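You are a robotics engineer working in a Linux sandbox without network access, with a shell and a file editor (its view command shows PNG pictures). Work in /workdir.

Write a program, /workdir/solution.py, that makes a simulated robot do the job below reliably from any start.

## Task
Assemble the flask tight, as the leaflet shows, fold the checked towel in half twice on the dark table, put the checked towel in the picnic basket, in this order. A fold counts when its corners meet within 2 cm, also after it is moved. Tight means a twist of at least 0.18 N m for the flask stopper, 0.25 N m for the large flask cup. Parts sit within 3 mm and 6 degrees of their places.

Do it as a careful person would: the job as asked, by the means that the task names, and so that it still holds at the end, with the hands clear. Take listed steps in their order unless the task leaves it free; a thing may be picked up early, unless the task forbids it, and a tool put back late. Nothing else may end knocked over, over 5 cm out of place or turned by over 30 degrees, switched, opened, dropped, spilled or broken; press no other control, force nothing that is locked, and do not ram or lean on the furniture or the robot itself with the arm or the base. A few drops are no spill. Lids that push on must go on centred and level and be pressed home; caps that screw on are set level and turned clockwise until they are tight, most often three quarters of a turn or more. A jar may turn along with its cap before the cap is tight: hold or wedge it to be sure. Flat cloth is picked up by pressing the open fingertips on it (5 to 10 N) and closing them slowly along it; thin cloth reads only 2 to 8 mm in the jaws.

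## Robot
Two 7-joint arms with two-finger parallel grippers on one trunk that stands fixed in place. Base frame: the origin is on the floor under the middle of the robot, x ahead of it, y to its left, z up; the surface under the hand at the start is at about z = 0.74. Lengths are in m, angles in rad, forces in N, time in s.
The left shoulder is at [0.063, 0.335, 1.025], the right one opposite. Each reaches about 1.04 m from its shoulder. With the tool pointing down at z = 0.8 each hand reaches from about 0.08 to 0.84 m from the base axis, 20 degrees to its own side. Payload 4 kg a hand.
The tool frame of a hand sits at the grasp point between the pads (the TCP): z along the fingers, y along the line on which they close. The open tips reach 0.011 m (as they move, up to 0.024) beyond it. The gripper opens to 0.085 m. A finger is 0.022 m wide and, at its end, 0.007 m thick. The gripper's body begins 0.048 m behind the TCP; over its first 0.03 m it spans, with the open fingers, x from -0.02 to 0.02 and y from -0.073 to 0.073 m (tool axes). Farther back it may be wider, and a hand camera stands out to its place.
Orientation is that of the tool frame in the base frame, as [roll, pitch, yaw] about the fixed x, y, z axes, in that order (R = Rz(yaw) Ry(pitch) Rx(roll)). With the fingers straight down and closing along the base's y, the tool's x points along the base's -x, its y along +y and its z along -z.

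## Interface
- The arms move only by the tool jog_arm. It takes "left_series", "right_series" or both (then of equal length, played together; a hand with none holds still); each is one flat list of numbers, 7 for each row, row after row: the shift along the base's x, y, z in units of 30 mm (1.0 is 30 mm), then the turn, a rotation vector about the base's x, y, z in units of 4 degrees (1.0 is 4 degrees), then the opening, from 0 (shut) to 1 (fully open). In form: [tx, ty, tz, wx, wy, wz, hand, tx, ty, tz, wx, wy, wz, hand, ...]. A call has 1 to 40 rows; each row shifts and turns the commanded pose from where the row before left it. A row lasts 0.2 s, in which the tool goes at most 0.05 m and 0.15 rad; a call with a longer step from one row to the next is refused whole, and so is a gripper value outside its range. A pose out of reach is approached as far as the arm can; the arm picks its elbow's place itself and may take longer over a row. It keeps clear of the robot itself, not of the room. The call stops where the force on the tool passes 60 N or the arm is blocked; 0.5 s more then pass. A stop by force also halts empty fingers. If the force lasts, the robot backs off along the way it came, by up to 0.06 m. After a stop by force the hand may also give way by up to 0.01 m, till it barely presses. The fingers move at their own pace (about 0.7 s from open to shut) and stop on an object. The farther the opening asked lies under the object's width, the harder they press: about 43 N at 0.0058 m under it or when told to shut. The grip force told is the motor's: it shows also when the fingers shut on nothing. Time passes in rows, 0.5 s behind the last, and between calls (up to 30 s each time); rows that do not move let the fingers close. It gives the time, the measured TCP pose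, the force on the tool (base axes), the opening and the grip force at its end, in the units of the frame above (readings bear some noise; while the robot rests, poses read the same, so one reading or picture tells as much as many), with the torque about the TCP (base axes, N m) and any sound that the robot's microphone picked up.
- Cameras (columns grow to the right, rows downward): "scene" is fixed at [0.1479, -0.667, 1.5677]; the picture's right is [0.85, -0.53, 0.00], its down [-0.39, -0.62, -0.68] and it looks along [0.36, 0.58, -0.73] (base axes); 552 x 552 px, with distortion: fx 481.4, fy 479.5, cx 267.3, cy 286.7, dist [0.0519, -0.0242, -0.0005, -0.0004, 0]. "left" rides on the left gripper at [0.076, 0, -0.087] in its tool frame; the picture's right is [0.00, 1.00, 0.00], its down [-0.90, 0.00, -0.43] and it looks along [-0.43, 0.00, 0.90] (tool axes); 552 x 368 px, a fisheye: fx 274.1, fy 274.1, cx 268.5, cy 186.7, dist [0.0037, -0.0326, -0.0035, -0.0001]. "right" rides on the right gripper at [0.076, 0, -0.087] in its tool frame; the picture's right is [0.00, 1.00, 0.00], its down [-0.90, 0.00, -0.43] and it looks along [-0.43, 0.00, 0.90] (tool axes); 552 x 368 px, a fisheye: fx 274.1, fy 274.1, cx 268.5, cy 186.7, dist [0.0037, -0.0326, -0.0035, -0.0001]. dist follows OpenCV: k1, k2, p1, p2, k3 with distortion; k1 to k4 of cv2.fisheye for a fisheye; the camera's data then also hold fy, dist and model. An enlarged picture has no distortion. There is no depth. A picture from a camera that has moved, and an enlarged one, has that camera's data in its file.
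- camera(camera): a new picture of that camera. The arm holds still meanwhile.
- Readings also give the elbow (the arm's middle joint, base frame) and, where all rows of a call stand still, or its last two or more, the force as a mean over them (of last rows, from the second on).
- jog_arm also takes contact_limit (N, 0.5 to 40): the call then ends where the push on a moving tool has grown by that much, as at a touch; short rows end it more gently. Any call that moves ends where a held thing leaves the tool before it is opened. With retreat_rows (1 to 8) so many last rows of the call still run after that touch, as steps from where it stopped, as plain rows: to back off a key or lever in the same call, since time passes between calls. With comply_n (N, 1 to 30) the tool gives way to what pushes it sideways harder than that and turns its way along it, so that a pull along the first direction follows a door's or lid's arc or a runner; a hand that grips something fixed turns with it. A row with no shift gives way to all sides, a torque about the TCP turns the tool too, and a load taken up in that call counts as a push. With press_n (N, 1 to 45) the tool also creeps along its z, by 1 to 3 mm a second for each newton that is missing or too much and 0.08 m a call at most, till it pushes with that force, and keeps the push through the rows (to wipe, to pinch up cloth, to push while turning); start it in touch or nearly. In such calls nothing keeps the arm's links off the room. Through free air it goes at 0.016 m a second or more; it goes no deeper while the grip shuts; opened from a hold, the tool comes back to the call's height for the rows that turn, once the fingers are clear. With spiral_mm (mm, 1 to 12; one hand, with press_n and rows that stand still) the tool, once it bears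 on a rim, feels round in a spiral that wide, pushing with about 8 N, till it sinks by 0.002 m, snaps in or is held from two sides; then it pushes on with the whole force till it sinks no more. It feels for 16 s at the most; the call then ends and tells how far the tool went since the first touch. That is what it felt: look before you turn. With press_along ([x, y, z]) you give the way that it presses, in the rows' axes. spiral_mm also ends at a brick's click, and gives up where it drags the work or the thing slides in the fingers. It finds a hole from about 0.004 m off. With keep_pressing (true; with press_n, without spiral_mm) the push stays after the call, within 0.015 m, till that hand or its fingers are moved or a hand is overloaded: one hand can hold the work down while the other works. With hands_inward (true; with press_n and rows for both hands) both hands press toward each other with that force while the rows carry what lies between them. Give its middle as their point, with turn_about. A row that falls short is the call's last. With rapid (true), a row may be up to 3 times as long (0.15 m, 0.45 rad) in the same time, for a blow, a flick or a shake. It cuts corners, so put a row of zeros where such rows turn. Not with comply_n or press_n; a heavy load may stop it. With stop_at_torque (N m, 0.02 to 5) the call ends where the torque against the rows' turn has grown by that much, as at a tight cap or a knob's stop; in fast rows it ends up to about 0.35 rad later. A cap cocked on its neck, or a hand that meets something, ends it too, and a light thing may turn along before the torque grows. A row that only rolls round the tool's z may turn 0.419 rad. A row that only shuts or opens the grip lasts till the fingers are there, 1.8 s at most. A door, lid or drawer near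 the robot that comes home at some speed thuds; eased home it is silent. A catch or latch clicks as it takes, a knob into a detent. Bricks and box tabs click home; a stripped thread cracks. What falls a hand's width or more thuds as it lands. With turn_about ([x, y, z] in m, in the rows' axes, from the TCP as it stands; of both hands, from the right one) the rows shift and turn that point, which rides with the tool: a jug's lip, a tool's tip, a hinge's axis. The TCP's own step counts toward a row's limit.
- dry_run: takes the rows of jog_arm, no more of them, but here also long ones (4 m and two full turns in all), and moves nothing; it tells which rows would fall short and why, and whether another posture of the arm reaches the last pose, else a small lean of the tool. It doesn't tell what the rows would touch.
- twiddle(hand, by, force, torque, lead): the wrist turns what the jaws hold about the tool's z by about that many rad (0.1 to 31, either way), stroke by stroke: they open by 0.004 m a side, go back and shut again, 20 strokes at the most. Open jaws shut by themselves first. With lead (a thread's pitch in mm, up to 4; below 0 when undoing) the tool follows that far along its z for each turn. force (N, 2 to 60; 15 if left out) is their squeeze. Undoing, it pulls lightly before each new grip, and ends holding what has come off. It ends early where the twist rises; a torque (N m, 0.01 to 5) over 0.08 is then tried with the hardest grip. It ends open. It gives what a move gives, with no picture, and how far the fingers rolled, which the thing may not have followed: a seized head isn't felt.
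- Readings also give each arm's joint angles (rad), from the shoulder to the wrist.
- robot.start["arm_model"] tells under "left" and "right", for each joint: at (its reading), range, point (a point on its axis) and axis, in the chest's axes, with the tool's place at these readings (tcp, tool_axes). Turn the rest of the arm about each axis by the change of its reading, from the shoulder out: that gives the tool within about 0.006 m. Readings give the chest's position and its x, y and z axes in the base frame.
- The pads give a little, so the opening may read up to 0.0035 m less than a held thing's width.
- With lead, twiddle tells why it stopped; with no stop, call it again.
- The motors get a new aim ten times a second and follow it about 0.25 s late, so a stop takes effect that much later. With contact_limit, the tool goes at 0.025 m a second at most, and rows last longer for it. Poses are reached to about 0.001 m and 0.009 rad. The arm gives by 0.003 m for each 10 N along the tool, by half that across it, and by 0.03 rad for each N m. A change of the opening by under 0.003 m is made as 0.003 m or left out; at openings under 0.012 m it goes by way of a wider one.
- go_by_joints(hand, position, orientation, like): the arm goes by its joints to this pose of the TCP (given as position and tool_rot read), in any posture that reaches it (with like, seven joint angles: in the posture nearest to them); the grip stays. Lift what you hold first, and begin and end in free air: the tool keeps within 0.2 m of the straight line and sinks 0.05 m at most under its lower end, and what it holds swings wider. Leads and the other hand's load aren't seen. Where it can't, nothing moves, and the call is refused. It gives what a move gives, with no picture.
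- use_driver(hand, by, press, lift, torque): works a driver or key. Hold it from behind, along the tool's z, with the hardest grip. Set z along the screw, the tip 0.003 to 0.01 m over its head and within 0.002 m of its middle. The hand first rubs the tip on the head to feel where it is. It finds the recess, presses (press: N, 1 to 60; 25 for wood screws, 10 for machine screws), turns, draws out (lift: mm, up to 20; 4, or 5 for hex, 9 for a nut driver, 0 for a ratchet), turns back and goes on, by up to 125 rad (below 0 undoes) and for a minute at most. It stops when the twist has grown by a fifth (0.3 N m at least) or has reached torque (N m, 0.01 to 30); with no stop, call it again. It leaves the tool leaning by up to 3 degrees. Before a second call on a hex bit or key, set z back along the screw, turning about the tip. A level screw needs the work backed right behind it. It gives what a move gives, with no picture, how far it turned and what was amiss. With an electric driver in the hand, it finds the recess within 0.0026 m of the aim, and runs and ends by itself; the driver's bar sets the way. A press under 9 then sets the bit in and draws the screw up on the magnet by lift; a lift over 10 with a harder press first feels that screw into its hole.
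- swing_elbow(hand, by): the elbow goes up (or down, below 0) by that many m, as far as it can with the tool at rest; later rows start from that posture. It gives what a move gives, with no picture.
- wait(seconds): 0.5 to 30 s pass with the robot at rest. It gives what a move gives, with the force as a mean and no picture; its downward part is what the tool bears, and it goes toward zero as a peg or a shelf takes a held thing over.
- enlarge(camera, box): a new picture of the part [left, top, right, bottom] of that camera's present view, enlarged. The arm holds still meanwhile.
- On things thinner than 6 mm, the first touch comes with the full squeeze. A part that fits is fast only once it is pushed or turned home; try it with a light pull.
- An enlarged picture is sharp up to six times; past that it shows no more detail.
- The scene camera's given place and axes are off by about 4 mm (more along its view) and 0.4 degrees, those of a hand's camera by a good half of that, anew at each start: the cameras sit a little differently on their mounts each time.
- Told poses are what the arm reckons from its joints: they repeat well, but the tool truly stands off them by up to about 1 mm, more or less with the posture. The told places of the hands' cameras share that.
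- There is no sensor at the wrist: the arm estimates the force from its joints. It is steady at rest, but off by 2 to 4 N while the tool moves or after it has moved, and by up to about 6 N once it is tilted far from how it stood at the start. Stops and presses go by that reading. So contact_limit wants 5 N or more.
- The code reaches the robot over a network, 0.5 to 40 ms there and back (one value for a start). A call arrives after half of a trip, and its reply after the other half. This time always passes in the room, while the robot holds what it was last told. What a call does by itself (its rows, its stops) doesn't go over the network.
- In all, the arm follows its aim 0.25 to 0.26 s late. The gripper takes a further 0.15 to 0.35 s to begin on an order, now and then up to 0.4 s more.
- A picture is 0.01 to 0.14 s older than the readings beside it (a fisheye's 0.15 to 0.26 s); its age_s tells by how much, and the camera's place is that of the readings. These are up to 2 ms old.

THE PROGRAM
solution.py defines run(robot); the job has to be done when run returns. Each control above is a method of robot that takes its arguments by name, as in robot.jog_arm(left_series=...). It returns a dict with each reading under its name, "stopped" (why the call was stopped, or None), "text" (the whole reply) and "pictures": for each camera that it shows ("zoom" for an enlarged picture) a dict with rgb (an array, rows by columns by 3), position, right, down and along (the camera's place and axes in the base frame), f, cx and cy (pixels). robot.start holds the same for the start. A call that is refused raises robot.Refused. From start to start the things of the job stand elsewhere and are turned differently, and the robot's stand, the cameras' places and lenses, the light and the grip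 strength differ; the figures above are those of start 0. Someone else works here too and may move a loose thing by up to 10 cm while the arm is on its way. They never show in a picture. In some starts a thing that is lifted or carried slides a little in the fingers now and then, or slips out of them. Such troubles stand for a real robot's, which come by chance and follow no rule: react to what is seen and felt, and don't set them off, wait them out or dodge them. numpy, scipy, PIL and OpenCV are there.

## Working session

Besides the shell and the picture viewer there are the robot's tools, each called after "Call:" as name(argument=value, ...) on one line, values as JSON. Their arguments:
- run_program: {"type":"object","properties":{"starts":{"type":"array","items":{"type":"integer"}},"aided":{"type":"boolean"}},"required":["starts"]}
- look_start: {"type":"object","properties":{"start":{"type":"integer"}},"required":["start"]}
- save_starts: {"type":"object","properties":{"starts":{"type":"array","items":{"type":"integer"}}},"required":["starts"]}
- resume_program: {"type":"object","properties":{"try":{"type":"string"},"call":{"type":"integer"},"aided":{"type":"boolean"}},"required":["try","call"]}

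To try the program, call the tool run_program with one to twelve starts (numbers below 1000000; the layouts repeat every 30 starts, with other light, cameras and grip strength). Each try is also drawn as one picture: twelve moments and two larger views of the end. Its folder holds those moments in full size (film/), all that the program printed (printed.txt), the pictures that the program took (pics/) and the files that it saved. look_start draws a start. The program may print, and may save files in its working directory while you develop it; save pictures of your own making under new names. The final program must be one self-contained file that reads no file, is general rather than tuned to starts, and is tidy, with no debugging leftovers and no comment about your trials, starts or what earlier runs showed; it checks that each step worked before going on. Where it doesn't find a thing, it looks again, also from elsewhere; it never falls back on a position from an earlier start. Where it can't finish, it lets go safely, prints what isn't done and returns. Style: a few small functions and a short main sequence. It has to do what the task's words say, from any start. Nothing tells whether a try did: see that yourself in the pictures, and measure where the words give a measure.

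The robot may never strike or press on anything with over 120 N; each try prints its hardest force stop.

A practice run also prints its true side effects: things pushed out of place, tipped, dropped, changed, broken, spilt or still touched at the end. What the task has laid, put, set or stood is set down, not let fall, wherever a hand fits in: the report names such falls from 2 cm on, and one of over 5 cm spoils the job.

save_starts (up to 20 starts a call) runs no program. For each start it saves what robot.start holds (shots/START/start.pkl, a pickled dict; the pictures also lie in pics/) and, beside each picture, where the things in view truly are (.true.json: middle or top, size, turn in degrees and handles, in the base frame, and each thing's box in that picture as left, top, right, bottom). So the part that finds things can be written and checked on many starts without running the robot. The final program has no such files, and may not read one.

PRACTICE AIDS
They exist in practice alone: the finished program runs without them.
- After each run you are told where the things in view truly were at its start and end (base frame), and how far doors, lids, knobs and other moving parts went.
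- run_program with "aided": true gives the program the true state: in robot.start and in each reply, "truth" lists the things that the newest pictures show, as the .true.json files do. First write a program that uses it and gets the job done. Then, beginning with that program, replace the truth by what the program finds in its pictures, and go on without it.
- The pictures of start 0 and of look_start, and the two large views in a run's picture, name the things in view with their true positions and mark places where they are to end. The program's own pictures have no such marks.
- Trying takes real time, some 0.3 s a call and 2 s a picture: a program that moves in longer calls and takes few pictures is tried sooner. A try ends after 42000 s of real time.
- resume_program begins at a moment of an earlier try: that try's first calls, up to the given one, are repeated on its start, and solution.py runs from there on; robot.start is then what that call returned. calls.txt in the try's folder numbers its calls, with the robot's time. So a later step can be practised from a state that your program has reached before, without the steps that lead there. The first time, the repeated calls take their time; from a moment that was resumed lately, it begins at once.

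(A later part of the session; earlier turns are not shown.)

Call:
run_program(starts=[60,61,65,69,70,72,77,79,81,82,87,89], aided=true)

```text
start 60: the program crashed; ended at 631 s after 354 calls; force stops 0; side effects: none; picture: runs/075_start60/film.png
truly, at the start (base frame, m): tea flask middle [0.455, 0.419, 0.821], turned 79.0 degrees; cork sleeve middle [0.827, 0.21, 0.77], turned 154.0 degrees; grip band middle [0.553, 0.471, 0.749], turned -159.0 degrees; shoulder ring middle [0.58, 0.103, 0.745], turned -107.0 degrees; leaf infuser middle [0.772, 0.399, 0.765], turned -30.0 degrees; stopper seal middle [0.671, 0.438, 0.746], turned -28.0 degrees; small flask cup middle [0.574, 0.295, 0.764], turned -39.0 degrees; flask stopper middle [0.437, 0.157, 0.751], turned 141.0 degrees; large flask cup middle [0.476, 0.258, 0.771], turned -36.0 degrees; checked towel middle [0.52, -0.082, 0.762], its own corners [[0.526, -0.019, 0.741], [0.616, -0.112, 0.78], [0.513, -0.101, 0.795], [0.446, 0.011, 0.741]], 22% lying open; dark table top [0.63, 0.46, 0.74], turned -90.0 degrees; picnic basket top [0.552, -0.383, 0.745], turned -97.0 degrees; yellow vented lid middle [0.465, 0.64, 0.75], turned -90.0 degrees; red airlock middle [0.68, 0.593, 0.778], turned -90.0 degrees; airlock bell middle [0.56, 0.65, 0.755], turned -90.0 degrees; flask leaflet middle [0.811, -0.099, 0.883], turned -88.0 degrees
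truly, at the end (base frame, m): tea flask middle [0.504, 0.474, 0.821], turned -13.0 degrees; cork sleeve middle [0.505, 0.474, 0.8], turned 163.0 degrees; grip band middle [0.505, 0.474, 0.839], turned -167.0 degrees; shoulder ring middle [0.504, 0.474, 0.875], turned -155.0 degrees; large flask cup middle [0.504, 0.474, 0.911], turned 85.0 degrees; checked towel middle [0.52, -0.082, 0.762], its own corners [[0.526, -0.019, 0.741], [0.616, -0.112, 0.78], [0.513, -0.101, 0.795], [0.446, 0.011, 0.741]], 22% lying open; dark table top [0.63, 0.46, 0.74], turned -90.0 degrees; picnic basket top [0.552, -0.383, 0.745], turned -97.0 degrees; picnic basket middle [0.552, -0.383, 0.767], turned -97.0 degrees; yellow vented lid middle [0.465, 0.64, 0.75], turned -90.0 degrees; airlock bell middle [0.56, 0.65, 0.755], turned -90.0 degrees; red vented lid middle [0.465, 0.715, 0.75], turned -90.0 degrees; red airlock middle [0.68, 0.593, 0.778], turned -90.0 degrees
Traceback (most recent call last):
  File "solution.py", line 1942, in run
    fold_and_pack(arms, *make_room(arms, flask))
                         ~~~~~~~~~^^^^^^^^^^^^^
  File "solution.py", line 1902, in make_room
    pickle.dump((table, zone), open("table.pkl", "wb"))
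    ~~~~~~~~~~~^^^^^^^^^^^^^^^^^^^^^^^^^^^^^^^^^^^^^^^^
_pickle.PicklingError: Can't pickle <class '<run_path>.Table'>: import of module '<run_path>' failed

start 61: the program ran to its end; ended at 218 s after 152 calls; force stops 0; side effects: none; picture: runs/075_start61/film.png
truly, at the start (base frame, m): tea flask middle [0.44, 0.211, 0.821], turned 138.0 degrees; cork sleeve middle [0.559, 0.097, 0.77], turned 79.0 degrees; grip band middle [0.665, 0.183, 0.749], turned 174.0 degrees; shoulder ring middle [0.39, 0.114, 0.745], turned 108.0 degrees; leaf infuser middle [0.386, -0.065, 0.765], turned -173.0 degrees; stopper seal middle [0.5, -0.141, 0.746], turned 47.0 degrees; small flask cup middle [0.373, -0.194, 0.764], turned -40.0 degrees; flask stopper middle [0.64, -0.054, 0.751], turned 54.0 degrees; large flask cup middle [0.544, -0.048, 0.771], turned 141.0 degrees; checked towel middle [0.413, -0.38, 0.762], its own corners [[0.421, -0.325, 0.741], [0.503, -0.482, 0.748], [0.432, -0.397, 0.789], [0.371, -0.274, 0.741]], 27% lying open; dark table top [0.53, 0.16, 0.74], turned -90.0 degrees; picnic basket top [0.5, -0.69, 0.745], turned -90.0 degrees; flask leaflet middle [0.714, -0.353, 0.883], turned -89.0 degrees; red airlock middle [0.58, 0.293, 0.778], turned -90.0 degrees; picnic basket middle [0.5, -0.69, 0.767], turned -90.0 degrees; blue airlock middle [0.58, 0.355, 0.778], turned -90.0 degrees
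truly, at the end (base frame, m): tea flask middle [0.331, 0.201, 0.769], turned 96.0 degrees; cork sleeve middle [0.559, 0.097, 0.77], turned 79.0 degrees; grip band middle [0.665, 0.183, 0.749], turned 174.0 degrees; shoulder ring middle [0.39, 0.114, 0.745], turned 108.0 degrees; leaf infuser middle [0.386, -0.065, 0.765], turned -173.0 degrees; stopper seal middle [0.5, -0.141, 0.746], turned 47.0 degrees; small flask cup middle [0.373, -0.194, 0.764], turned -40.0 degrees; flask stopper middle [0.64, -0.054, 0.751], turned 54.0 degrees; large flask cup middle [0.544, -0.048, 0.771], turned 141.0 degrees; checked towel middle [0.413, -0.38, 0.762], its own corners [[0.421, -0.325, 0.741], [0.503, -0.482, 0.748], [0.432, -0.397, 0.789], [0.371, -0.274, 0.741]], 27% lying open; dark table top [0.53, 0.16, 0.74], turned -90.0 degrees; picnic basket top [0.5, -0.69, 0.745], turned -90.0 degrees; yellow airlock middle [0.58, 0.417, 0.778], turned -90.0 degrees; blue airlock middle [0.58, 0.355, 0.778], turned -90.0 degrees; red airlock middle [0.58, 0.293, 0.778], turned -90.0 degrees; drying block middle [0.58, 0.355, 0.753], turned -90.0 degrees
the left arm was stopped on its way; trying again
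Not done: assemble the flask, fold the towel, put it in the basket (the tea flask is nowhere to be seen).

start 65: the program crashed; ended at 592 s after 341 calls; force stops 0; side effects: none; picture: runs/075_start65/film.png
truly, at the start (base frame, m): tea flask middle [0.534, 0.405, 0.821], turned -8.0 degrees; cork sleeve middle [0.585, 0.504, 0.77], turned -12.0 degrees; grip band middle [0.622, 0.143, 0.749], turned 65.0 degrees; shoulder ring middle [0.427, 0.197, 0.745], turned 148.0 degrees; leaf infuser middle [0.373, 0.299, 0.765], turned -19.0 degrees; stopper seal middle [0.422, 0.514, 0.746], turned -91.0 degrees; small flask cup middle [0.521, 0.198, 0.764], turned 144.0 degrees; flask stopper middle [0.553, 0.302, 0.751], turned 146.0 degrees; large flask cup middle [0.665, 0.379, 0.771], turned 161.0 degrees; checked towel middle [0.468, -0.068, 0.761], its own corners [[0.465, -0.03, 0.741], [0.571, -0.124, 0.749], [0.481, -0.083, 0.791], [0.399, 0.047, 0.741]], 25% lying open; picnic basket top [0.579, -0.356, 0.745], turned -95.0 degrees; red airlock middle [0.63, 0.643, 0.778], turned -90.0 degrees; yellow vented lid middle [0.415, 0.69, 0.75], turned -90.0 degrees; airlock bell middle [0.51, 0.7, 0.755], turned -90.0 degrees; blue airlock middle [0.63, 0.705, 0.778], turned -90.0 degrees
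truly, at the end (base frame, m): tea flask middle [0.52, 0.52, 0.821], turned -7.0 degrees; cork sleeve middle [0.52, 0.521, 0.8], turned -5.0 degrees; grip band middle [0.52, 0.521, 0.839], turned -103.0 degrees; shoulder ring middle [0.52, 0.52, 0.875], turned 175.0 degrees; large flask cup middle [0.52, 0.52, 0.911], turned -18.0 degrees; checked towel middle [0.468, -0.068, 0.761], its own corners [[0.465, -0.03, 0.741], [0.571, -0.124, 0.749], [0.481, -0.083, 0.791], [0.399, 0.047, 0.741]], 25% lying open; dark table top [0.58, 0.51, 0.74], turned -90.0 degrees; picnic basket top [0.579, -0.356, 0.745], turned -95.0 degrees; picnic basket middle [0.579, -0.356, 0.767], turned -95.0 degrees; yellow vented lid middle [0.415, 0.69, 0.75], turned -90.0 degrees; red airlock middle [0.63, 0.643, 0.778], turned -90.0 degrees; airlock bell middle [0.51, 0.7, 0.755], turned -90.0 degrees
Traceback (most recent call last):
  File "solution.py", line 1942, in run
    fold_and_pack(arms, *make_room(arms, flask))
                         ~~~~~~~~~^^^^^^^^^^^^^
  File "solution.py", line 1902, in make_room
    pickle.dump((table, zone), open("table.pkl", "wb"))
    ~~~~~~~~~~~^^^^^^^^^^^^^^^^^^^^^^^^^^^^^^^^^^^^^^^^
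_pickle.PicklingError: Can't pickle <class '<run_path>.Table'>: import of module '<run_path>' failed

start 69: the program crashed; ended at 684 s after 399 calls; force stops 0; side effects: none; picture: runs/075_start69/film.png
truly, at the start (base frame, m): tea flask middle [0.755, 0.295, 0.821], turned 164.0 degrees; cork sleeve middle [0.644, 0.451, 0.77], turned -117.0 degrees; grip band middle [0.453, 0.292, 0.749], turned -87.0 degrees; shoulder ring middle [0.481, 0.078, 0.745], turned 1.0 degrees; leaf infuser middle [0.556, -0.004, 0.765], turned -19.0 degrees; stopper seal middle [0.473, 0.384, 0.746], turned 42.0 degrees; small flask cup middle [0.574, 0.334, 0.764], turned -129.0 degrees; flask stopper middle [0.544, 0.22, 0.751], turned 132.0 degrees; large flask cup middle [0.597, 0.106, 0.771], turned 83.0 degrees; checked towel middle [0.528, -0.172, 0.763], its own corners [[0.547, -0.108, 0.741], [0.615, -0.27, 0.776], [0.547, -0.176, 0.793], [0.495, -0.063, 0.741]], 25% lying open; dark table top [0.58, 0.41, 0.74], turned -90.0 degrees; picnic basket top [0.564, -0.42, 0.745], turned -90.0 degrees; flask leaflet middle [0.762, -0.076, 0.883], turned -90.0 degrees; red airlock middle [0.63, 0.543, 0.778], turned -90.0 degrees; yellow vented lid middle [0.415, 0.59, 0.75], turned -90.0 degrees; airlock bell middle [0.51, 0.6, 0.755], turned -90.0 degrees
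truly, at the end (base frame, m): tea flask middle [0.543, 0.519, 0.821], turned 170.0 degrees; cork sleeve middle [0.543, 0.519, 0.8], turned -48.0 degrees; grip band middle [0.543, 0.519, 0.839], turned -62.0 degrees; shoulder ring middle [0.543, 0.519, 0.875], turned 43.0 degrees; large flask cup middle [0.543, 0.519, 0.911], turned -66.0 degrees; checked towel middle [0.528, -0.172, 0.763], its own corners [[0.547, -0.108, 0.741], [0.615, -0.27, 0.776], [0.547, -0.176, 0.793], [0.495, -0.063, 0.741]], 25% lying open; dark table top [0.58, 0.41, 0.74], turned -90.0 degrees; picnic basket top [0.564, -0.42, 0.745], turned -90.0 degrees; yellow vented lid middle [0.415, 0.59, 0.75], turned -90.0 degrees; airlock bell middle [0.51, 0.6, 0.755], turned -90.0 degrees; picnic basket middle [0.564, -0.42, 0.767], turned -90.0 degrees; red airlock middle [0.63, 0.543, 0.778], turned -90.0 degrees; red vented lid middle [0.415, 0.665, 0.75], turned -90.0 degrees; blue airlock middle [0.63, 0.605, 0.778], turned -90.0 degrees; airlock bell middle [0.51, 0.67, 0.755], turned -90.0 degrees; yellow airlock middle [0.63, 0.667, 0.778], turned -90.0 degrees
the fingers missed the leaf infuser; trying again
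Traceback (most recent call last):
  File "solution.py", line 1942, in run
    fold_and_pack(arms, *make_room(arms, flask))
                         ~~~~~~~~~^^^^^^^^^^^^^
  File "solution.py", line 1902, in make_room
    pickle.dump((table, zone), open("table.pkl", "wb"))
    ~~~~~~~~~~~^^^^^^^^^^^^^^^^^^^^^^^^^^^^^^^^^^^^^^^^
_pickle.PicklingError: Can't pickle <class '<run_path>.Table'>: import of module '<run_path>' failed

start 70: the program crashed; ended at 619 s after 347 calls; force stops 0; side effects: none; picture: runs/075_start70/film.png
truly, at the start (base frame, m): tea flask middle [0.381, 0.576, 0.821], turned -138.0 degrees; cork sleeve middle [0.571, 0.578, 0.77], turned -44.0 degrees; grip band middle [0.655, 0.423, 0.749], turned 121.0 degrees; shoulder ring middle [0.45, 0.469, 0.745], turned -96.0 degrees; leaf infuser middle [0.7, 0.544, 0.765], turned -175.0 degrees; stopper seal middle [0.468, 0.6, 0.746], turned 11.0 degrees; small flask cup middle [0.573, 0.494, 0.764], turned 87.0 degrees; flask stopper middle [0.57, 0.21, 0.751], turned 7.0 degrees; large flask cup middle [0.375, 0.381, 0.771], turned 101.0 degrees; checked towel middle [0.473, 0.101, 0.763], its own corners [[0.474, 0.151, 0.741], [0.536, 0.076, 0.778], [0.483, 0.091, 0.795], [0.385, 0.195, 0.741]], 24% lying open; dark table top [0.58, 0.61, 0.74], turned -90.0 degrees; picnic basket top [0.609, -0.241, 0.745], turned -87.0 degrees; flask leaflet middle [0.704, 0.102, 0.883], turned -92.0 degrees; picnic basket middle [0.609, -0.241, 0.767], turned -87.0 degrees
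truly, at the end (base frame, m): tea flask middle [0.503, 0.625, 0.821], turned -154.0 degrees; cork sleeve middle [0.503, 0.625, 0.8], turned -55.0 degrees; grip band middle [0.503, 0.625, 0.839], turned 147.0 degrees; shoulder ring middle [0.503, 0.625, 0.875], turned -93.0 degrees; large flask cup middle [0.503, 0.625, 0.911], turned -101.0 degrees; checked towel middle [0.473, 0.101, 0.763], its own corners [[0.474, 0.151, 0.741], [0.536, 0.076, 0.778], [0.483, 0.091, 0.795], [0.385, 0.195, 0.741]], 24% lying open; dark table top [0.58, 0.61, 0.74], turned -90.0 degrees; picnic basket top [0.609, -0.241, 0.745], turned -87.0 degrees
Traceback (most recent call last):
  File "solution.py", line 1942, in run
    fold_and_pack(arms, *make_room(arms, flask))
                         ~~~~~~~~~^^^^^^^^^^^^^
  File "solution.py", line 1902, in make_room
    pickle.dump((table, zone), open("table.pkl", "wb"))
    ~~~~~~~~~~~^^^^^^^^^^^^^^^^^^^^^^^^^^^^^^^^^^^^^^^^
_pickle.PicklingError: Can't pickle <class '<run_path>.Table'>: import of module '<run_path>' failed

start 72: the program crashed; ended at 611 s after 347 calls; force stops 0; side effects: none; picture: runs/075_start72/film.png
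truly, at the start (base frame, m): tea flask middle [0.564, 0.301, 0.821], turned 52.0 degrees; cork sleeve middle [0.536, 0.502, 0.77], turned 9.0 degrees; grip band middle [0.666, 0.397, 0.749], turned -152.0 degrees; shoulder ring middle [0.424, 0.451, 0.745], turned -61.0 degrees; leaf infuser middle [0.556, 0.219, 0.765], turned 48.0 degrees; stopper seal middle [0.455, 0.242, 0.746], turned 55.0 degrees; small flask cup middle [0.383, 0.142, 0.764], turned -137.0 degrees; flask stopper middle [0.516, 0.382, 0.751], turned -104.0 degrees; large flask cup middle [0.477, 0.112, 0.771], turned -2.0 degrees; checked towel middle [0.414, -0.094, 0.763], its own corners [[0.407, -0.053, 0.741], [0.509, -0.171, 0.785], [0.422, -0.101, 0.806], [0.326, 0.011, 0.741]], 25% lying open; dark table top [0.53, 0.46, 0.74], turned -90.0 degrees; picnic basket top [0.495, -0.382, 0.745], turned -83.0 degrees; flask leaflet middle [0.701, 0.002, 0.883], turned -90.0 degrees; picnic basket middle [0.495, -0.382, 0.767], turned -83.0 degrees; red airlock middle [0.58, 0.593, 0.778], turned -90.0 degrees
truly, at the end (base frame, m): tea flask middle [0.377, 0.577, 0.821], turned 73.0 degrees; cork sleeve middle [0.377, 0.577, 0.8], turned 37.0 degrees; grip band middle [0.378, 0.578, 0.839], turned -120.0 degrees; shoulder ring middle [0.378, 0.577, 0.875], turned -35.0 degrees; large flask cup middle [0.377, 0.577, 0.911], turned -136.0 degrees; checked towel middle [0.414, -0.094, 0.763], its own corners [[0.407, -0.053, 0.741], [0.509, -0.171, 0.785], [0.422, -0.101, 0.806], [0.326, 0.011, 0.741]], 25% lying open; dark table top [0.53, 0.46, 0.74], turned -90.0 degrees; picnic basket top [0.495, -0.382, 0.745], turned -83.0 degrees; picnic basket middle [0.495, -0.382, 0.767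], turned -83.0 degrees; red airlock middle [0.58, 0.593, 0.778], turned -90.0 degrees; airlock bell middle [0.46, 0.65, 0.755], turned -90.0 degrees; yellow vented lid middle [0.365, 0.64, 0.75], turned -90.0 degrees; drying block middle [0.58, 0.655, 0.753], turned -90.0 degrees; airlock bell middle [0.46, 0.72, 0.755], turned -90.0 degrees
Traceback (most recent call last):
  File "solution.py", line 1942, in run
    fold_and_pack(arms, *make_room(arms, flask))
                         ~~~~~~~~~^^^^^^^^^^^^^
  File "solution.py", line 1902, in make_room
    pickle.dump((table, zone), open("table.pkl", "wb"))
    ~~~~~~~~~~~^^^^^^^^^^^^^^^^^^^^^^^^^^^^^^^^^^^^^^^^
_pickle.PicklingError: Can't pickle <class '<run_path>.Table'>: import of module '<run_path>' failed

start 77: the program crashed; ended at 713 s after 414 calls; force stops 0; side effects: none; picture: runs/075_start77/film.png
truly, at the start (base frame, m): tea flask middle [0.514, -0.006, 0.821], turned -78.0 degrees; cork sleeve middle [0.386, 0.451, 0.77], turned 150.0 degrees; grip band middle [0.595, 0.31, 0.749], turned -57.0 degrees; shoulder ring middle [0.531, 0.112, 0.745], turned 73.0 degrees; leaf infuser middle [0.687, 0.191, 0.765], turned -102.0 degrees; stopper seal middle [0.313, 0.267, 0.746], turned 115.0 degrees; small flask cup middle [0.537, 0.222, 0.764], turned 0.0 degrees; flask stopper middle [0.399, 0.183, 0.751], turned -17.0 degrees; large flask cup middle [0.458, 0.346, 0.771], turned 149.0 degrees; checked towel middle [0.487, -0.207, 0.764], its own corners [[0.494, -0.179, 0.741], [0.558, -0.321, 0.745], [0.483, -0.218, 0.814], [0.444, -0.081, 0.741]], 26% lying open; dark table top [0.53, 0.36, 0.74], turned -90.0 degrees; picnic basket top [0.441, -0.488, 0.745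], turned -86.0 degrees; flask leaflet middle [0.713, -0.164, 0.883], turned -89.0 degrees
truly, at the end (base frame, m): tea flask middle [0.671, 0.474, 0.821], turned -61.0 degrees; cork sleeve middle [0.671, 0.473, 0.8], turned 155.0 degrees; grip band middle [0.671, 0.474, 0.839], turned 21.0 degrees; shoulder ring middle [0.671, 0.474, 0.875], turned 92.0 degrees; large flask cup middle [0.671, 0.474, 0.911], turned -37.0 degrees; checked towel middle [0.487, -0.207, 0.764], its own corners [[0.494, -0.179, 0.741], [0.558, -0.321, 0.745], [0.483, -0.218, 0.814], [0.444, -0.081, 0.741]], 26% lying open; dark table top [0.53, 0.36, 0.74], turned -90.0 degrees; picnic basket top [0.441, -0.488, 0.745], turned -86.0 degrees; picnic basket middle [0.441, -0.488, 0.767], turned -86.0 degrees; airlock bell middle [0.46, 0.55, 0.755], turned -90.0 degrees; red airlock middle [0.58, 0.493, 0.778], turned -90.0 degrees; yellow vented lid middle [0.365, 0.54, 0.75], turned -90.0 degrees; blue airlock middle [0.58, 0.555, 0.778], turned -90.0 degrees; airlock bell middle [0.46, 0.62, 0.755], turned -90.0 degrees; red vented lid middle [0.365, 0.615, 0.75], turned -90.0 degrees; yellow airlock middle [0.58, 0.617, 0.778], turned -90.0 degrees
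the fingers missed the cork sleeve; trying again
the shoulder ring slid in the fingers; trying again
the flask stopper slid in the fingers; trying again
Traceback (most recent call last):
  File "solution.py", line 1942, in run
    fold_and_pack(arms, *make_room(arms, flask))
                         ~~~~~~~~~^^^^^^^^^^^^^
  File "solution.py", line 1902, in make_room
    pickle.dump((table, zone), open("table.pkl", "wb"))
    ~~~~~~~~~~~^^^^^^^^^^^^^^^^^^^^^^^^^^^^^^^^^^^^^^^^
_pickle.PicklingError: Can't pickle <class '<run_path>.Table'>: import of module '<run_path>' failed

start 79: the program crashed; ended at 762 s after 437 calls; force stops 0; side effects: none; picture: runs/075_start79/film.png
truly, at the start (base frame, m): tea flask middle [0.487, 0.413, 0.821], turned 30.0 degrees; cork sleeve middle [0.514, 0.315, 0.77], turned 24.0 degrees; grip band middle [0.643, 0.377, 0.749], turned -122.0 degrees; shoulder ring middle [0.668, 0.251, 0.745], turned -30.0 degrees; leaf infuser middle [0.31, 0.01, 0.765], turned 172.0 degrees; stopper seal middle [0.508, 0.104, 0.746], turned 13.0 degrees; small flask cup middle [0.532, 0.03, 0.764], turned 139.0 degrees; flask stopper middle [0.343, 0.18, 0.751], turned -2.0 degrees; large flask cup middle [0.477, 0.2, 0.771], turned 90.0 degrees; checked towel middle [0.45, -0.216, 0.763], its own corners [[0.463, -0.171, 0.741], [0.532, -0.266, 0.775], [0.451, -0.222, 0.798], [0.401, -0.108, 0.741]], 24% lying open; dark table top [0.53, 0.36, 0.74], turned -90.0 degrees; picnic basket top [0.537, -0.42, 0.745], turned -86.0 degrees; flask leaflet middle [0.662, -0.059, 0.883], turned -90.0 degrees; red airlock middle [0.58, 0.493, 0.778], turned -90.0 degrees
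truly, at the end (base frame, m): tea flask middle [0.49, 0.476, 0.821], turned 27.0 degrees; cork sleeve middle [0.49, 0.476, 0.8], turned 77.0 degrees; grip band middle [0.49, 0.475, 0.839], turned -126.0 degrees; shoulder ring middle [0.489, 0.476, 0.875], turned -61.0 degrees; large flask cup middle [0.49, 0.476, 0.911], turned -71.0 degrees; checked towel middle [0.45, -0.216, 0.763], its own corners [[0.463, -0.171, 0.741], [0.532, -0.266, 0.775], [0.451, -0.222, 0.798], [0.401, -0.108, 0.741]], 24% lying open; dark table top [0.53, 0.36, 0.74], turned -90.0 degrees; picnic basket top [0.537, -0.42, 0.745], turned -86.0 degrees; airlock bell middle [0.46, 0.55, 0.755], turned -90.0 degrees; red airlock middle [0.58, 0.493, 0.778], turned -90.0 degrees; yellow vented lid middle [0.365, 0.54, 0.75], turned -90.0 degrees; blue airlock middle [0.58, 0.555, 0.778], turned -90.0 degrees; picnic basket middle [0.537, -0.42, 0.767], turned -86.0 degrees; airlock bell middle [0.46, 0.62, 0.755], turned -90.0 degrees; red vented lid middle [0.365, 0.615, 0.75], turned -90.0 degrees; yellow airlock middle [0.58, 0.617, 0.778], turned -90.0 degrees
the fingers missed the grip band; trying again
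the grip band got out of reach; trying again
the left arm was stopped on its way; trying again
Traceback (most recent call last):
  File "solution.py", line 1942, in run
    fold_and_pack(arms, *make_room(arms, flask))
                         ~~~~~~~~~^^^^^^^^^^^^^
  File "solution.py", line 1902, in make_room
    pickle.dump((table, zone), open("table.pkl", "wb"))
    ~~~~~~~~~~~^^^^^^^^^^^^^^^^^^^^^^^^^^^^^^^^^^^^^^^^
_pickle.PicklingError: Can't pickle <class '<run_path>.Table'>: import of module '<run_path>' failed

start 81: the program crashed; ended at 632 s after 343 calls; force stops 0; side effects: none; picture: runs/075_start81/film.png
truly, at the start (base frame, m): tea flask middle [0.706, -0.241, 0.821], turned 68.0 degrees; cork sleeve middle [0.659, -0.045, 0.77], turned 108.0 degrees; grip band middle [0.606, -0.37, 0.749], turned 127.0 degrees; shoulder ring middle [0.545, -0.215, 0.745], turned -152.0 degrees; leaf infuser middle [0.581, 0.064, 0.765], turned -137.0 degrees; stopper seal middle [0.597, -0.137, 0.746], turned -46.0 degrees; small flask cup middle [0.422, 0.036, 0.764], turned -177.0 degrees; flask stopper middle [0.462, -0.341, 0.751], turned 5.0 degrees; large flask cup middle [0.491, -0.037, 0.771], turned 13.0 degrees; checked towel middle [0.465, -0.547, 0.763], its own corners [[0.482, -0.486, 0.741], [0.564, -0.601, 0.792], [0.47, -0.572, 0.803], [0.427, -0.438, 0.741]], 25% lying open; dark table top [0.58, 0.01, 0.74], turned -90.0 degrees; picnic basket top [0.528, -0.856, 0.745], turned -90.0 degrees; flask leaflet middle [0.759, -0.511, 0.883], turned -90.0 degrees; red airlock middle [0.63, 0.143, 0.778], turned -90.0 degrees; yellow vented lid middle [0.415, 0.19, 0.75], turned -90.0 degrees; airlock bell middle [0.51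, 0.2, 0.755], turned -90.0 degrees
truly, at the end (base frame, m): tea flask middle [0.579, 0.34, 0.821], turned 26.0 degrees; cork sleeve middle [0.579, 0.34, 0.8], turned 137.0 degrees; grip band middle [0.579, 0.34, 0.839], turned -125.0 degrees; shoulder ring middle [0.578, 0.339, 0.875], turned -139.0 degrees; large flask cup middle [0.579, 0.34, 0.911], turned -152.0 degrees; checked towel middle [0.465, -0.547, 0.763], its own corners [[0.482, -0.486, 0.741], [0.564, -0.601, 0.792], [0.47, -0.572, 0.803], [0.427, -0.438, 0.741]], 25% lying open; dark table top [0.58, 0.01, 0.74], turned -90.0 degrees; picnic basket top [0.528, -0.856, 0.745], turned -90.0 degrees; bottle stand middle [0.52, 0.54, 0.755], turned -90.0 degrees; blue vented lid middle [0.415, 0.34, 0.75], turned -90.0 degrees; airlock bell middle [0.51, 0.34, 0.755], turned -90.0 degrees; red vented lid middle [0.415, 0.265, 0.75], turned -90.0 degrees; airlock bell middle [0.51, 0.27, 0.755], turned -90.0 degrees; flask leaflet middle [0.759, -0.511, 0.883], turned -90.0 degrees; fermenting leaflet middle [0.754, 0.54, 0.88], turned -90.0 degrees
Traceback (most recent call last):
  File "solution.py", line 1942, in run
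    fold_and_pack(arms, *make_room(arms, flask))
                         ~~~~~~~~~^^^^^^^^^^^^^
  File "solution.py", line 1902, in make_room
    pickle.dump((table, zone), open("table.pkl", "wb"))
    ~~~~~~~~~~~^^^^^^^^^^^^^^^^^^^^^^^^^^^^^^^^^^^^^^^^
_pickle.PicklingError: Can't pickle <class '<run_path>.Table'>: import of module '<run_path>' failed

start 82: the program crashed; ended at 688 s after 394 calls; force stops 0; side effects: none; picture: runs/075_start82/film.png
truly, at the start (base frame, m): tea flask middle [0.511, 0.04, 0.821], turned 51.0 degrees; cork sleeve middle [0.673, 0.335, 0.77], turned 95.0 degrees; grip band middle [0.848, 0.136, 0.749], turned 159.0 degrees; shoulder ring middle [0.672, 0.21, 0.745], turned 57.0 degrees; leaf infuser middle [0.518, 0.306, 0.765], turned -73.0 degrees; stopper seal middle [0.467, 0.226, 0.746], turned -147.0 degrees; small flask cup middle [0.776, 0.05, 0.764], turned -139.0 degrees; flask stopper middle [0.558, 0.214, 0.751], turned -28.0 degrees; large flask cup middle [0.675, 0.041, 0.771], turned -152.0 degrees; checked towel middle [0.601, -0.244, 0.762], its own corners [[0.595, -0.181, 0.741], [0.718, -0.317, 0.741], [0.614, -0.255, 0.797], [0.53, -0.156, 0.741]], 25% lying open; dark table top [0.68, 0.31, 0.74], turned -90.0 degrees; picnic basket top [0.592, -0.452, 0.745], turned -95.0 degrees; picnic basket middle [0.592, -0.452, 0.767], turned -95.0 degrees
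truly, at the end (base frame, m): tea flask middle [0.819, 0.475, 0.821], turned 66.0 degrees; cork sleeve middle [0.82, 0.476, 0.8], turned 104.0 degrees; grip band middle [0.82, 0.476, 0.839], turned -120.0 degrees; shoulder ring middle [0.82, 0.475, 0.875], turned 45.0 degrees; large flask cup middle [0.819, 0.475, 0.911], turned 40.0 degrees; checked towel middle [0.601, -0.244, 0.762], its own corners [[0.595, -0.181, 0.741], [0.718, -0.317, 0.741], [0.614, -0.255, 0.797], [0.53, -0.156, 0.741]], 25% lying open; dark table top [0.68, 0.31, 0.74], turned -90.0 degrees; picnic basket top [0.592, -0.452, 0.745], turned -95.0 degrees; yellow vented lid middle [0.515, 0.49, 0.75], turned -90.0 degrees; red vented lid middle [0.515, 0.565, 0.75], turned -90.0 degrees; picnic basket middle [0.592, -0.452, 0.767], turned -95.0 degrees; airlock bell middle [0.61, 0.5, 0.755], turned -90.0 degrees; blue vented lid middle [0.515, 0.64, 0.75], turned -90.0 degrees; airlock bell middle [0.61, 0.57, 0.755], turned -90.0 degrees; airlock bell middle [0.61, 0.64, 0.755], turned -90.0 degrees
the fingers missed the grip band; trying again
Traceback (most recent call last):
  File "solution.py", line 1942, in run
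    fold_and_pack(arms, *make_room(arms, flask))
                         ~~~~~~~~~^^^^^^^^^^^^^
  File "solution.py", line 1902, in make_room
    pickle.dump((table, zone), open("table.pkl", "wb"))
    ~~~~~~~~~~~^^^^^^^^^^^^^^^^^^^^^^^^^^^^^^^^^^^^^^^^
_pickle.PicklingError: Can't pickle <class '<run_path>.Table'>: import of module '<run_path>' failed

start 87: the program crashed; ended at 645 s after 351 calls; force stops 0; side effects: none; picture: runs/075_start87/film.png
truly, at the start (base frame, m): tea flask middle [0.813, 0.266, 0.821], turned 76.0 degrees; cork sleeve middle [0.435, 0.329, 0.77], turned -69.0 degrees; grip band middle [0.589, 0.125, 0.749], turned 62.0 degrees; shoulder ring middle [0.651, 0.224, 0.745], turned -152.0 degrees; leaf infuser middle [0.421, 0.144, 0.765], turned -66.0 degrees; stopper seal middle [0.556, 0.47, 0.746], turned 156.0 degrees; small flask cup middle [0.683, 0.363, 0.764], turned 53.0 degrees; flask stopper middle [0.517, 0.237, 0.751], turned -102.0 degrees; large flask cup middle [0.778, 0.441, 0.771], turned 13.0 degrees; checked towel middle [0.565, -0.089, 0.764], its own corners [[0.571, -0.02, 0.741], [0.663, -0.098, 0.765], [0.574, -0.092, 0.807], [0.473, 0.01, 0.741]], 24% lying open; dark table top [0.63, 0.46, 0.74], turned -90.0 degrees; picnic basket top [0.547, -0.406, 0.745], turned -96.0 degrees; flask leaflet middle [0.763, -0.061, 0.883], turned -89.0 degrees
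truly, at the end (base frame, m): tea flask middle [0.566, 0.476, 0.821], turned 162.0 degrees; cork sleeve middle [0.566, 0.476, 0.8], turned -13.0 degrees; grip band middle [0.566, 0.477, 0.839], turned 116.0 degrees; shoulder ring middle [0.566, 0.476, 0.875], turned -141.0 degrees; large flask cup middle [0.566, 0.476, 0.911], turned -132.0 degrees; checked towel middle [0.565, -0.089, 0.764], its own corners [[0.571, -0.02, 0.741], [0.663, -0.098, 0.765], [0.574, -0.092, 0.807], [0.473, 0.01, 0.741]], 24% lying open; dark table top [0.63, 0.46, 0.74], turned -90.0 degrees; picnic basket top [0.547, -0.406, 0.745], turned -96.0 degrees; picnic basket middle [0.547, -0.406, 0.767], turned -96.0 degrees; yellow vented lid middle [0.465, 0.64, 0.75], turned -90.0 degrees; airlock bell middle [0.56, 0.65, 0.755], turned -90.0 degrees; red vented lid middle [0.465, 0.715, 0.75], turned -90.0 degrees; red airlock middle [0.68, 0.593, 0.778], turned -90.0 degrees
Traceback (most recent call last):
  File "solution.py", line 1942, in run
    fold_and_pack(arms, *make_room(arms, flask))
                         ~~~~~~~~~^^^^^^^^^^^^^
  File "solution.py", line 1902, in make_room
    pickle.dump((table, zone), open("table.pkl", "wb"))
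    ~~~~~~~~~~~^^^^^^^^^^^^^^^^^^^^^^^^^^^^^^^^^^^^^^^^
_pickle.PicklingError: Can't pickle <class '<run_path>.Table'>: import of module '<run_path>' failed

start 89: the program ran to its end; ended at 110 s after 71 calls; force stops 0; side effects: none; picture: runs/075_start89/film.png
truly, at the start (base frame, m): tea flask middle [0.539, -0.053, 0.821], turned -166.0 degrees; cork sleeve middle [0.582, 0.069, 0.77], turned -106.0 degrees; grip band middle [0.282, 0.222, 0.749], turned 81.0 degrees; shoulder ring middle [0.572, 0.21, 0.745], turned -8.0 degrees; leaf infuser middle [0.48, 0.101, 0.765], turned 62.0 degrees; stopper seal middle [0.489, -0.178, 0.746], turned 41.0 degrees; small flask cup middle [0.339, -0.15, 0.764], turned 10.0 degrees; flask stopper middle [0.653, 0.144, 0.751], turned -77.0 degrees; large flask cup middle [0.403, 0.09, 0.771], turned 106.0 degrees; checked towel middle [0.39, -0.349, 0.763], its own corners [[0.41, -0.282, 0.741], [0.461, -0.457, 0.741], [0.375, -0.369, 0.815], [0.358, -0.236, 0.741]], 26% lying open; dark table top [0.48, 0.21, 0.74], turned -90.0 degrees; picnic basket top [0.426, -0.602, 0.745], turned -90.0 degrees; flask leaflet middle [0.664, -0.315, 0.883], turned -90.0 degrees; picnic basket middle [0.426, -0.602, 0.767], turned -90.0 degrees
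truly, at the end (base frame, m): tea flask middle [0.505, 0.099, 0.769], turned -163.0 degrees; cork sleeve middle [0.582, 0.069, 0.77], turned -106.0 degrees; grip band middle [0.282, 0.222, 0.749], turned 81.0 degrees; shoulder ring middle [0.572, 0.21, 0.745], turned -8.0 degrees; leaf infuser middle [0.454, -0.095, 0.756], turned -19.0 degrees; stopper seal middle [0.489, -0.178, 0.746], turned 41.0 degrees; small flask cup middle [0.339, -0.15, 0.764], turned 10.0 degrees; flask stopper middle [0.653, 0.144, 0.751], turned -77.0 degrees; large flask cup middle [0.403, 0.09, 0.771], turned 106.0 degrees; checked towel middle [0.39, -0.349, 0.763], its own corners [[0.41, -0.282, 0.741], [0.461, -0.457, 0.741], [0.375, -0.369, 0.815], [0.358, -0.236, 0.741]], 26% lying open; dark table top [0.48, 0.21, 0.74], turned -90.0 degrees; picnic basket top [0.426, -0.602, 0.745], turned -90.0 degrees; red airlock middle [0.53, 0.343, 0.778], turned -90.0 degrees; blue airlock middle [0.53, 0.405, 0.778], turned -90.0 degrees; airlock bell middle [0.41, 0.4, 0.755], turned -90.0 degrees; yellow vented lid middle [0.315, 0.39, 0.75], turned -90.0 degrees
the left arm was stopped on its way; trying again
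Not done: assemble the flask, fold the towel, put it in the basket (the tea flask lies where the hand cannot take it).
```

```bash
cd /workdir; for s in 61 89; do echo == $s; grep -v "^first" runs/075_start$s/log.txt | cut -c1-300 | head -24; done; grep -n -B3 -A3 '!!' runs/075_start79/log.txt | cut -c1-300
```

```text
== 61
layout 1 [0.53, 0.16]
builder left
measure tea flask 0.162 [-0.0025  0.0002] c 2.3946 u 0.1578 r 0 true (array([-2.5, -0.8]), 0)
  picked tea flask l t 77.5 [0.4374 0.2103 0.8958] [-0.3  0.   0. ] F [1.4, 1.3, 0.3] T [0.09, 0.07, 0.08] op 0.0472 41.4
   !! 78.9 ['stopped in row 5 (left hand): the held thing left the tool; the commanded pose is now the measured one']
MISHAP the left arm was stopped on its way
  mishap l t 78.9 [0.4681 0.2426 1.0071] [-0.21  0.    0.  ] F [-0.3, 0.2, 1.3] T [-0.16, 0.1, -0.01] op 0.0292 1.8
      > stopped in row 5 (left hand): the held thing left the tool; the commanded pose is now the measured one
  mishap r t 78.9 [ 0.4196 -0.4784  1.1199] [0.  0.1 0. ] F [0.3, -2.1, -0.4] T [0.15, 0.06, -0.02] op 0.0853 0.0
      > stopped in row 5 (left hand): the held thing left the tool; the commanded pose is now the measured one
examine tea flask 0.218 [0.3091 0.1985] 1.5708 0.1309 [(np.float32(0.22), 1.6)] {'centre': [0.331, 0.201, 0.769], 'yaw': 96.0, 'tilt': 92, 'foot_top_z': [0.724, 0.813]}
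measure tea flask 0.162 [-0.0032 -0.0058] c 0.1523 u 0.4671 r 0 true (array([-53.2, -10.8]), 92)
examine tea flask 0.0327 [0.5926 0.373 ] 1.5708 0.5236 [(np.float32(0.03), 1.6)] {'centre': [0.331, 0.201, 0.769], 'yaw': 96.0, 'tilt': 92, 'foot_top_z': [0.724, 0.813]}
measure tea flask 0.162 [-0.0019  0.0043] c 0.0565 u 0.7077 r 0 true (array([271.1, 183.3]), 92)
examine tea flask 0.207 [0.3369 0.2017] 1.5708 3.2725 [(np.float32(0.21), 1.6)] {'centre': [0.331, 0.201, 0.769], 'yaw': 96.0, 'tilt': 92, 'foot_top_z': [0.724, 0.813]}
measure tea flask 0.162 [-0.0069  0.0041] c 0.1061 u 0.6779 r 0 true (array([27.1,  2.1]), 92)
examine tea flask 0.1169 [0.3257 0.1826] 1.5708 3.5343 [(np.float32(0.12), 1.6)] {'centre': [0.331, 0.201, 0.769], 'yaw': 96.0, 'tilt': 92, 'foot_top_z': [0.724, 0.813]}
measure tea flask 0.162 [-0.0082  0.0095] c 0.0946 u 0.6337 r 0 true (array([-21.2, -19.5]), 92)
examine tea flask 0.1433 [0.4003 0.1419] 1.5708 4.9742 [(np.float32(0.14), 1.6)] {'centre': [0.331, 0.201, 0.769], 'yaw': 96.0, 'tilt': 92, 'foot_top_z': [0.724, 0.813]}
measure tea flask 0.162 [-0.0086  0.0095] c 0.0501 u 0.7046 r 0 true (array([ 42.4, -43.5]), 92)
examine tea flask 0.2249 [0.3078 0.1985] 1.5708 0.1309 [(np.float32(0.22), 1.6)] {'centre': [0.331, 0.201, 0.769], 'yaw': 96.0, 'tilt': 92, 'foot_top_z': [0.724, 0.813]}
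measure tea flask 0.162 [-0.0041 -0.0074] c 0.1319 u 0.4828 r 0 true (array([-54.1, -12.4]), 92)
examine tea flask 0.0368 [0.7671 0.3713] 1.5708 1.5708 [(np.float32(0.04), 1.6)] {'centre': [0.331, 0.201, 0.769], 'yaw': 96.0, 'tilt': 92, 'foot_top_z': [0.724, 0.813]}
measure tea flask 0.162 [ 0.0004 -0.008 ] c 0.0685 u 0.6792 r 0 true (array([431.4, 161. ]), 92)
== 89
layout 29 [0.48, 0.21]
builder left
measure tea flask 0.162 [ 0.0023 -0.0018] c 1.0264 u 0.1236 r 0 true (array([ 1.3, -0.8]), 0)
measure tea flask 0.162 [-0.0006  0.0027] c 1.5754 u 0.1353 r 0 true (array([0.6, 1.9]), 0)
  picked tea flask l t 89.2 [ 0.5395 -0.0516  0.8948] [-0.45  0.    0.  ] F [-1.3, 1.3, -0.2] T [-0.34, -0.37, 0.02] op 0.0468 33.6
   !! 93.4 ['stopped in row 18 (left hand): the held thing left the tool; the commanded pose is now the measured one']
MISHAP the left arm was stopped on its way
  mishap l t 93.4 [0.4452 0.2949 0.9964] [-0.15 -0.   -0.  ] F [-0.3, 1.7, -0.1] T [-0.01, -0.22, 0.04] op 0.0179 2.3
      > heard: thud
      > stopped in row 18 (left hand): the held thing left the tool; the commanded pose is now the measured one
  mishap r t 93.4 [ 0.4198 -0.4784  1.1198] [0.  0.1 0. ] F [0.5, -0.4, -1.9] T [0.13, 0.02, 0.0] op 0.085 0.1
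      > heard: thud
      > stopped in row 18 (left hand): the held thing left the tool; the commanded pose is now the measured one
examine tea flask 0.343 [0.5051 0.0903] 1.5708 4.9742 [(np.float32(0.34), 1.6)] {'centre': [0.505, 0.099, 0.769], 'yaw': -163.0, 'tilt': 92, 'foot_top_z': [0.73, 0.807]}
measure tea flask 0.162 [-0.0047  0.0076] c 0.0977 u 0.8151 r 0 true (array([-3.7, 23.6]), 92)
FAILED the tea flask lies where the hand cannot take it
  end l t 105.8 [0.4378 0.1479 1.0024] [-0.45  0.    0.  ] F [-0.5, 0.6, 0.2] T [0.07, -0.2, -0.13] op 0.0628 0.1
      > 4.40 times; it has an f, cx and cy of its own
  end r t 105.8 [ 0.4197 -0.4783  1.1198] [0.  0.1 0. ] F [0.0, -0.9, -1.4] T [0.22, -0.08, -0.05] op 0.085 0.0
      > 4.40 times; it has an f, cx and cy of its own
50-mounted shoulder ring 252.5
51-measure leaf infuser 0.05 [0.0013 0.0016] c 0.8142 u 0.2355 r 0.0232 true (array([-0.7,  1.6]), 0)
52-  picked leaf infuser l t 262.9 [0.3104 0.0101 0.8042] [-0.9  0.   0. ] F [-0.9, -1.4, 1.5] T [0.14, -0.14, 0.01] op 0.034 28.8
53:   !! 268.6 ['stopped in row 21 (left hand): the held thing left the tool; the commanded pose is now the measured one']
54-MISHAP the left arm was stopped on its way
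55-  mishap l t 268.6 [0.4129 0.4014 0.9991] [ 0.16 -0.   -0.  ] F [-1.7, -0.2, 0.0] T [0.01, -0.18, -0.17] op 0.0 21.8
56-      > heard: thud
```

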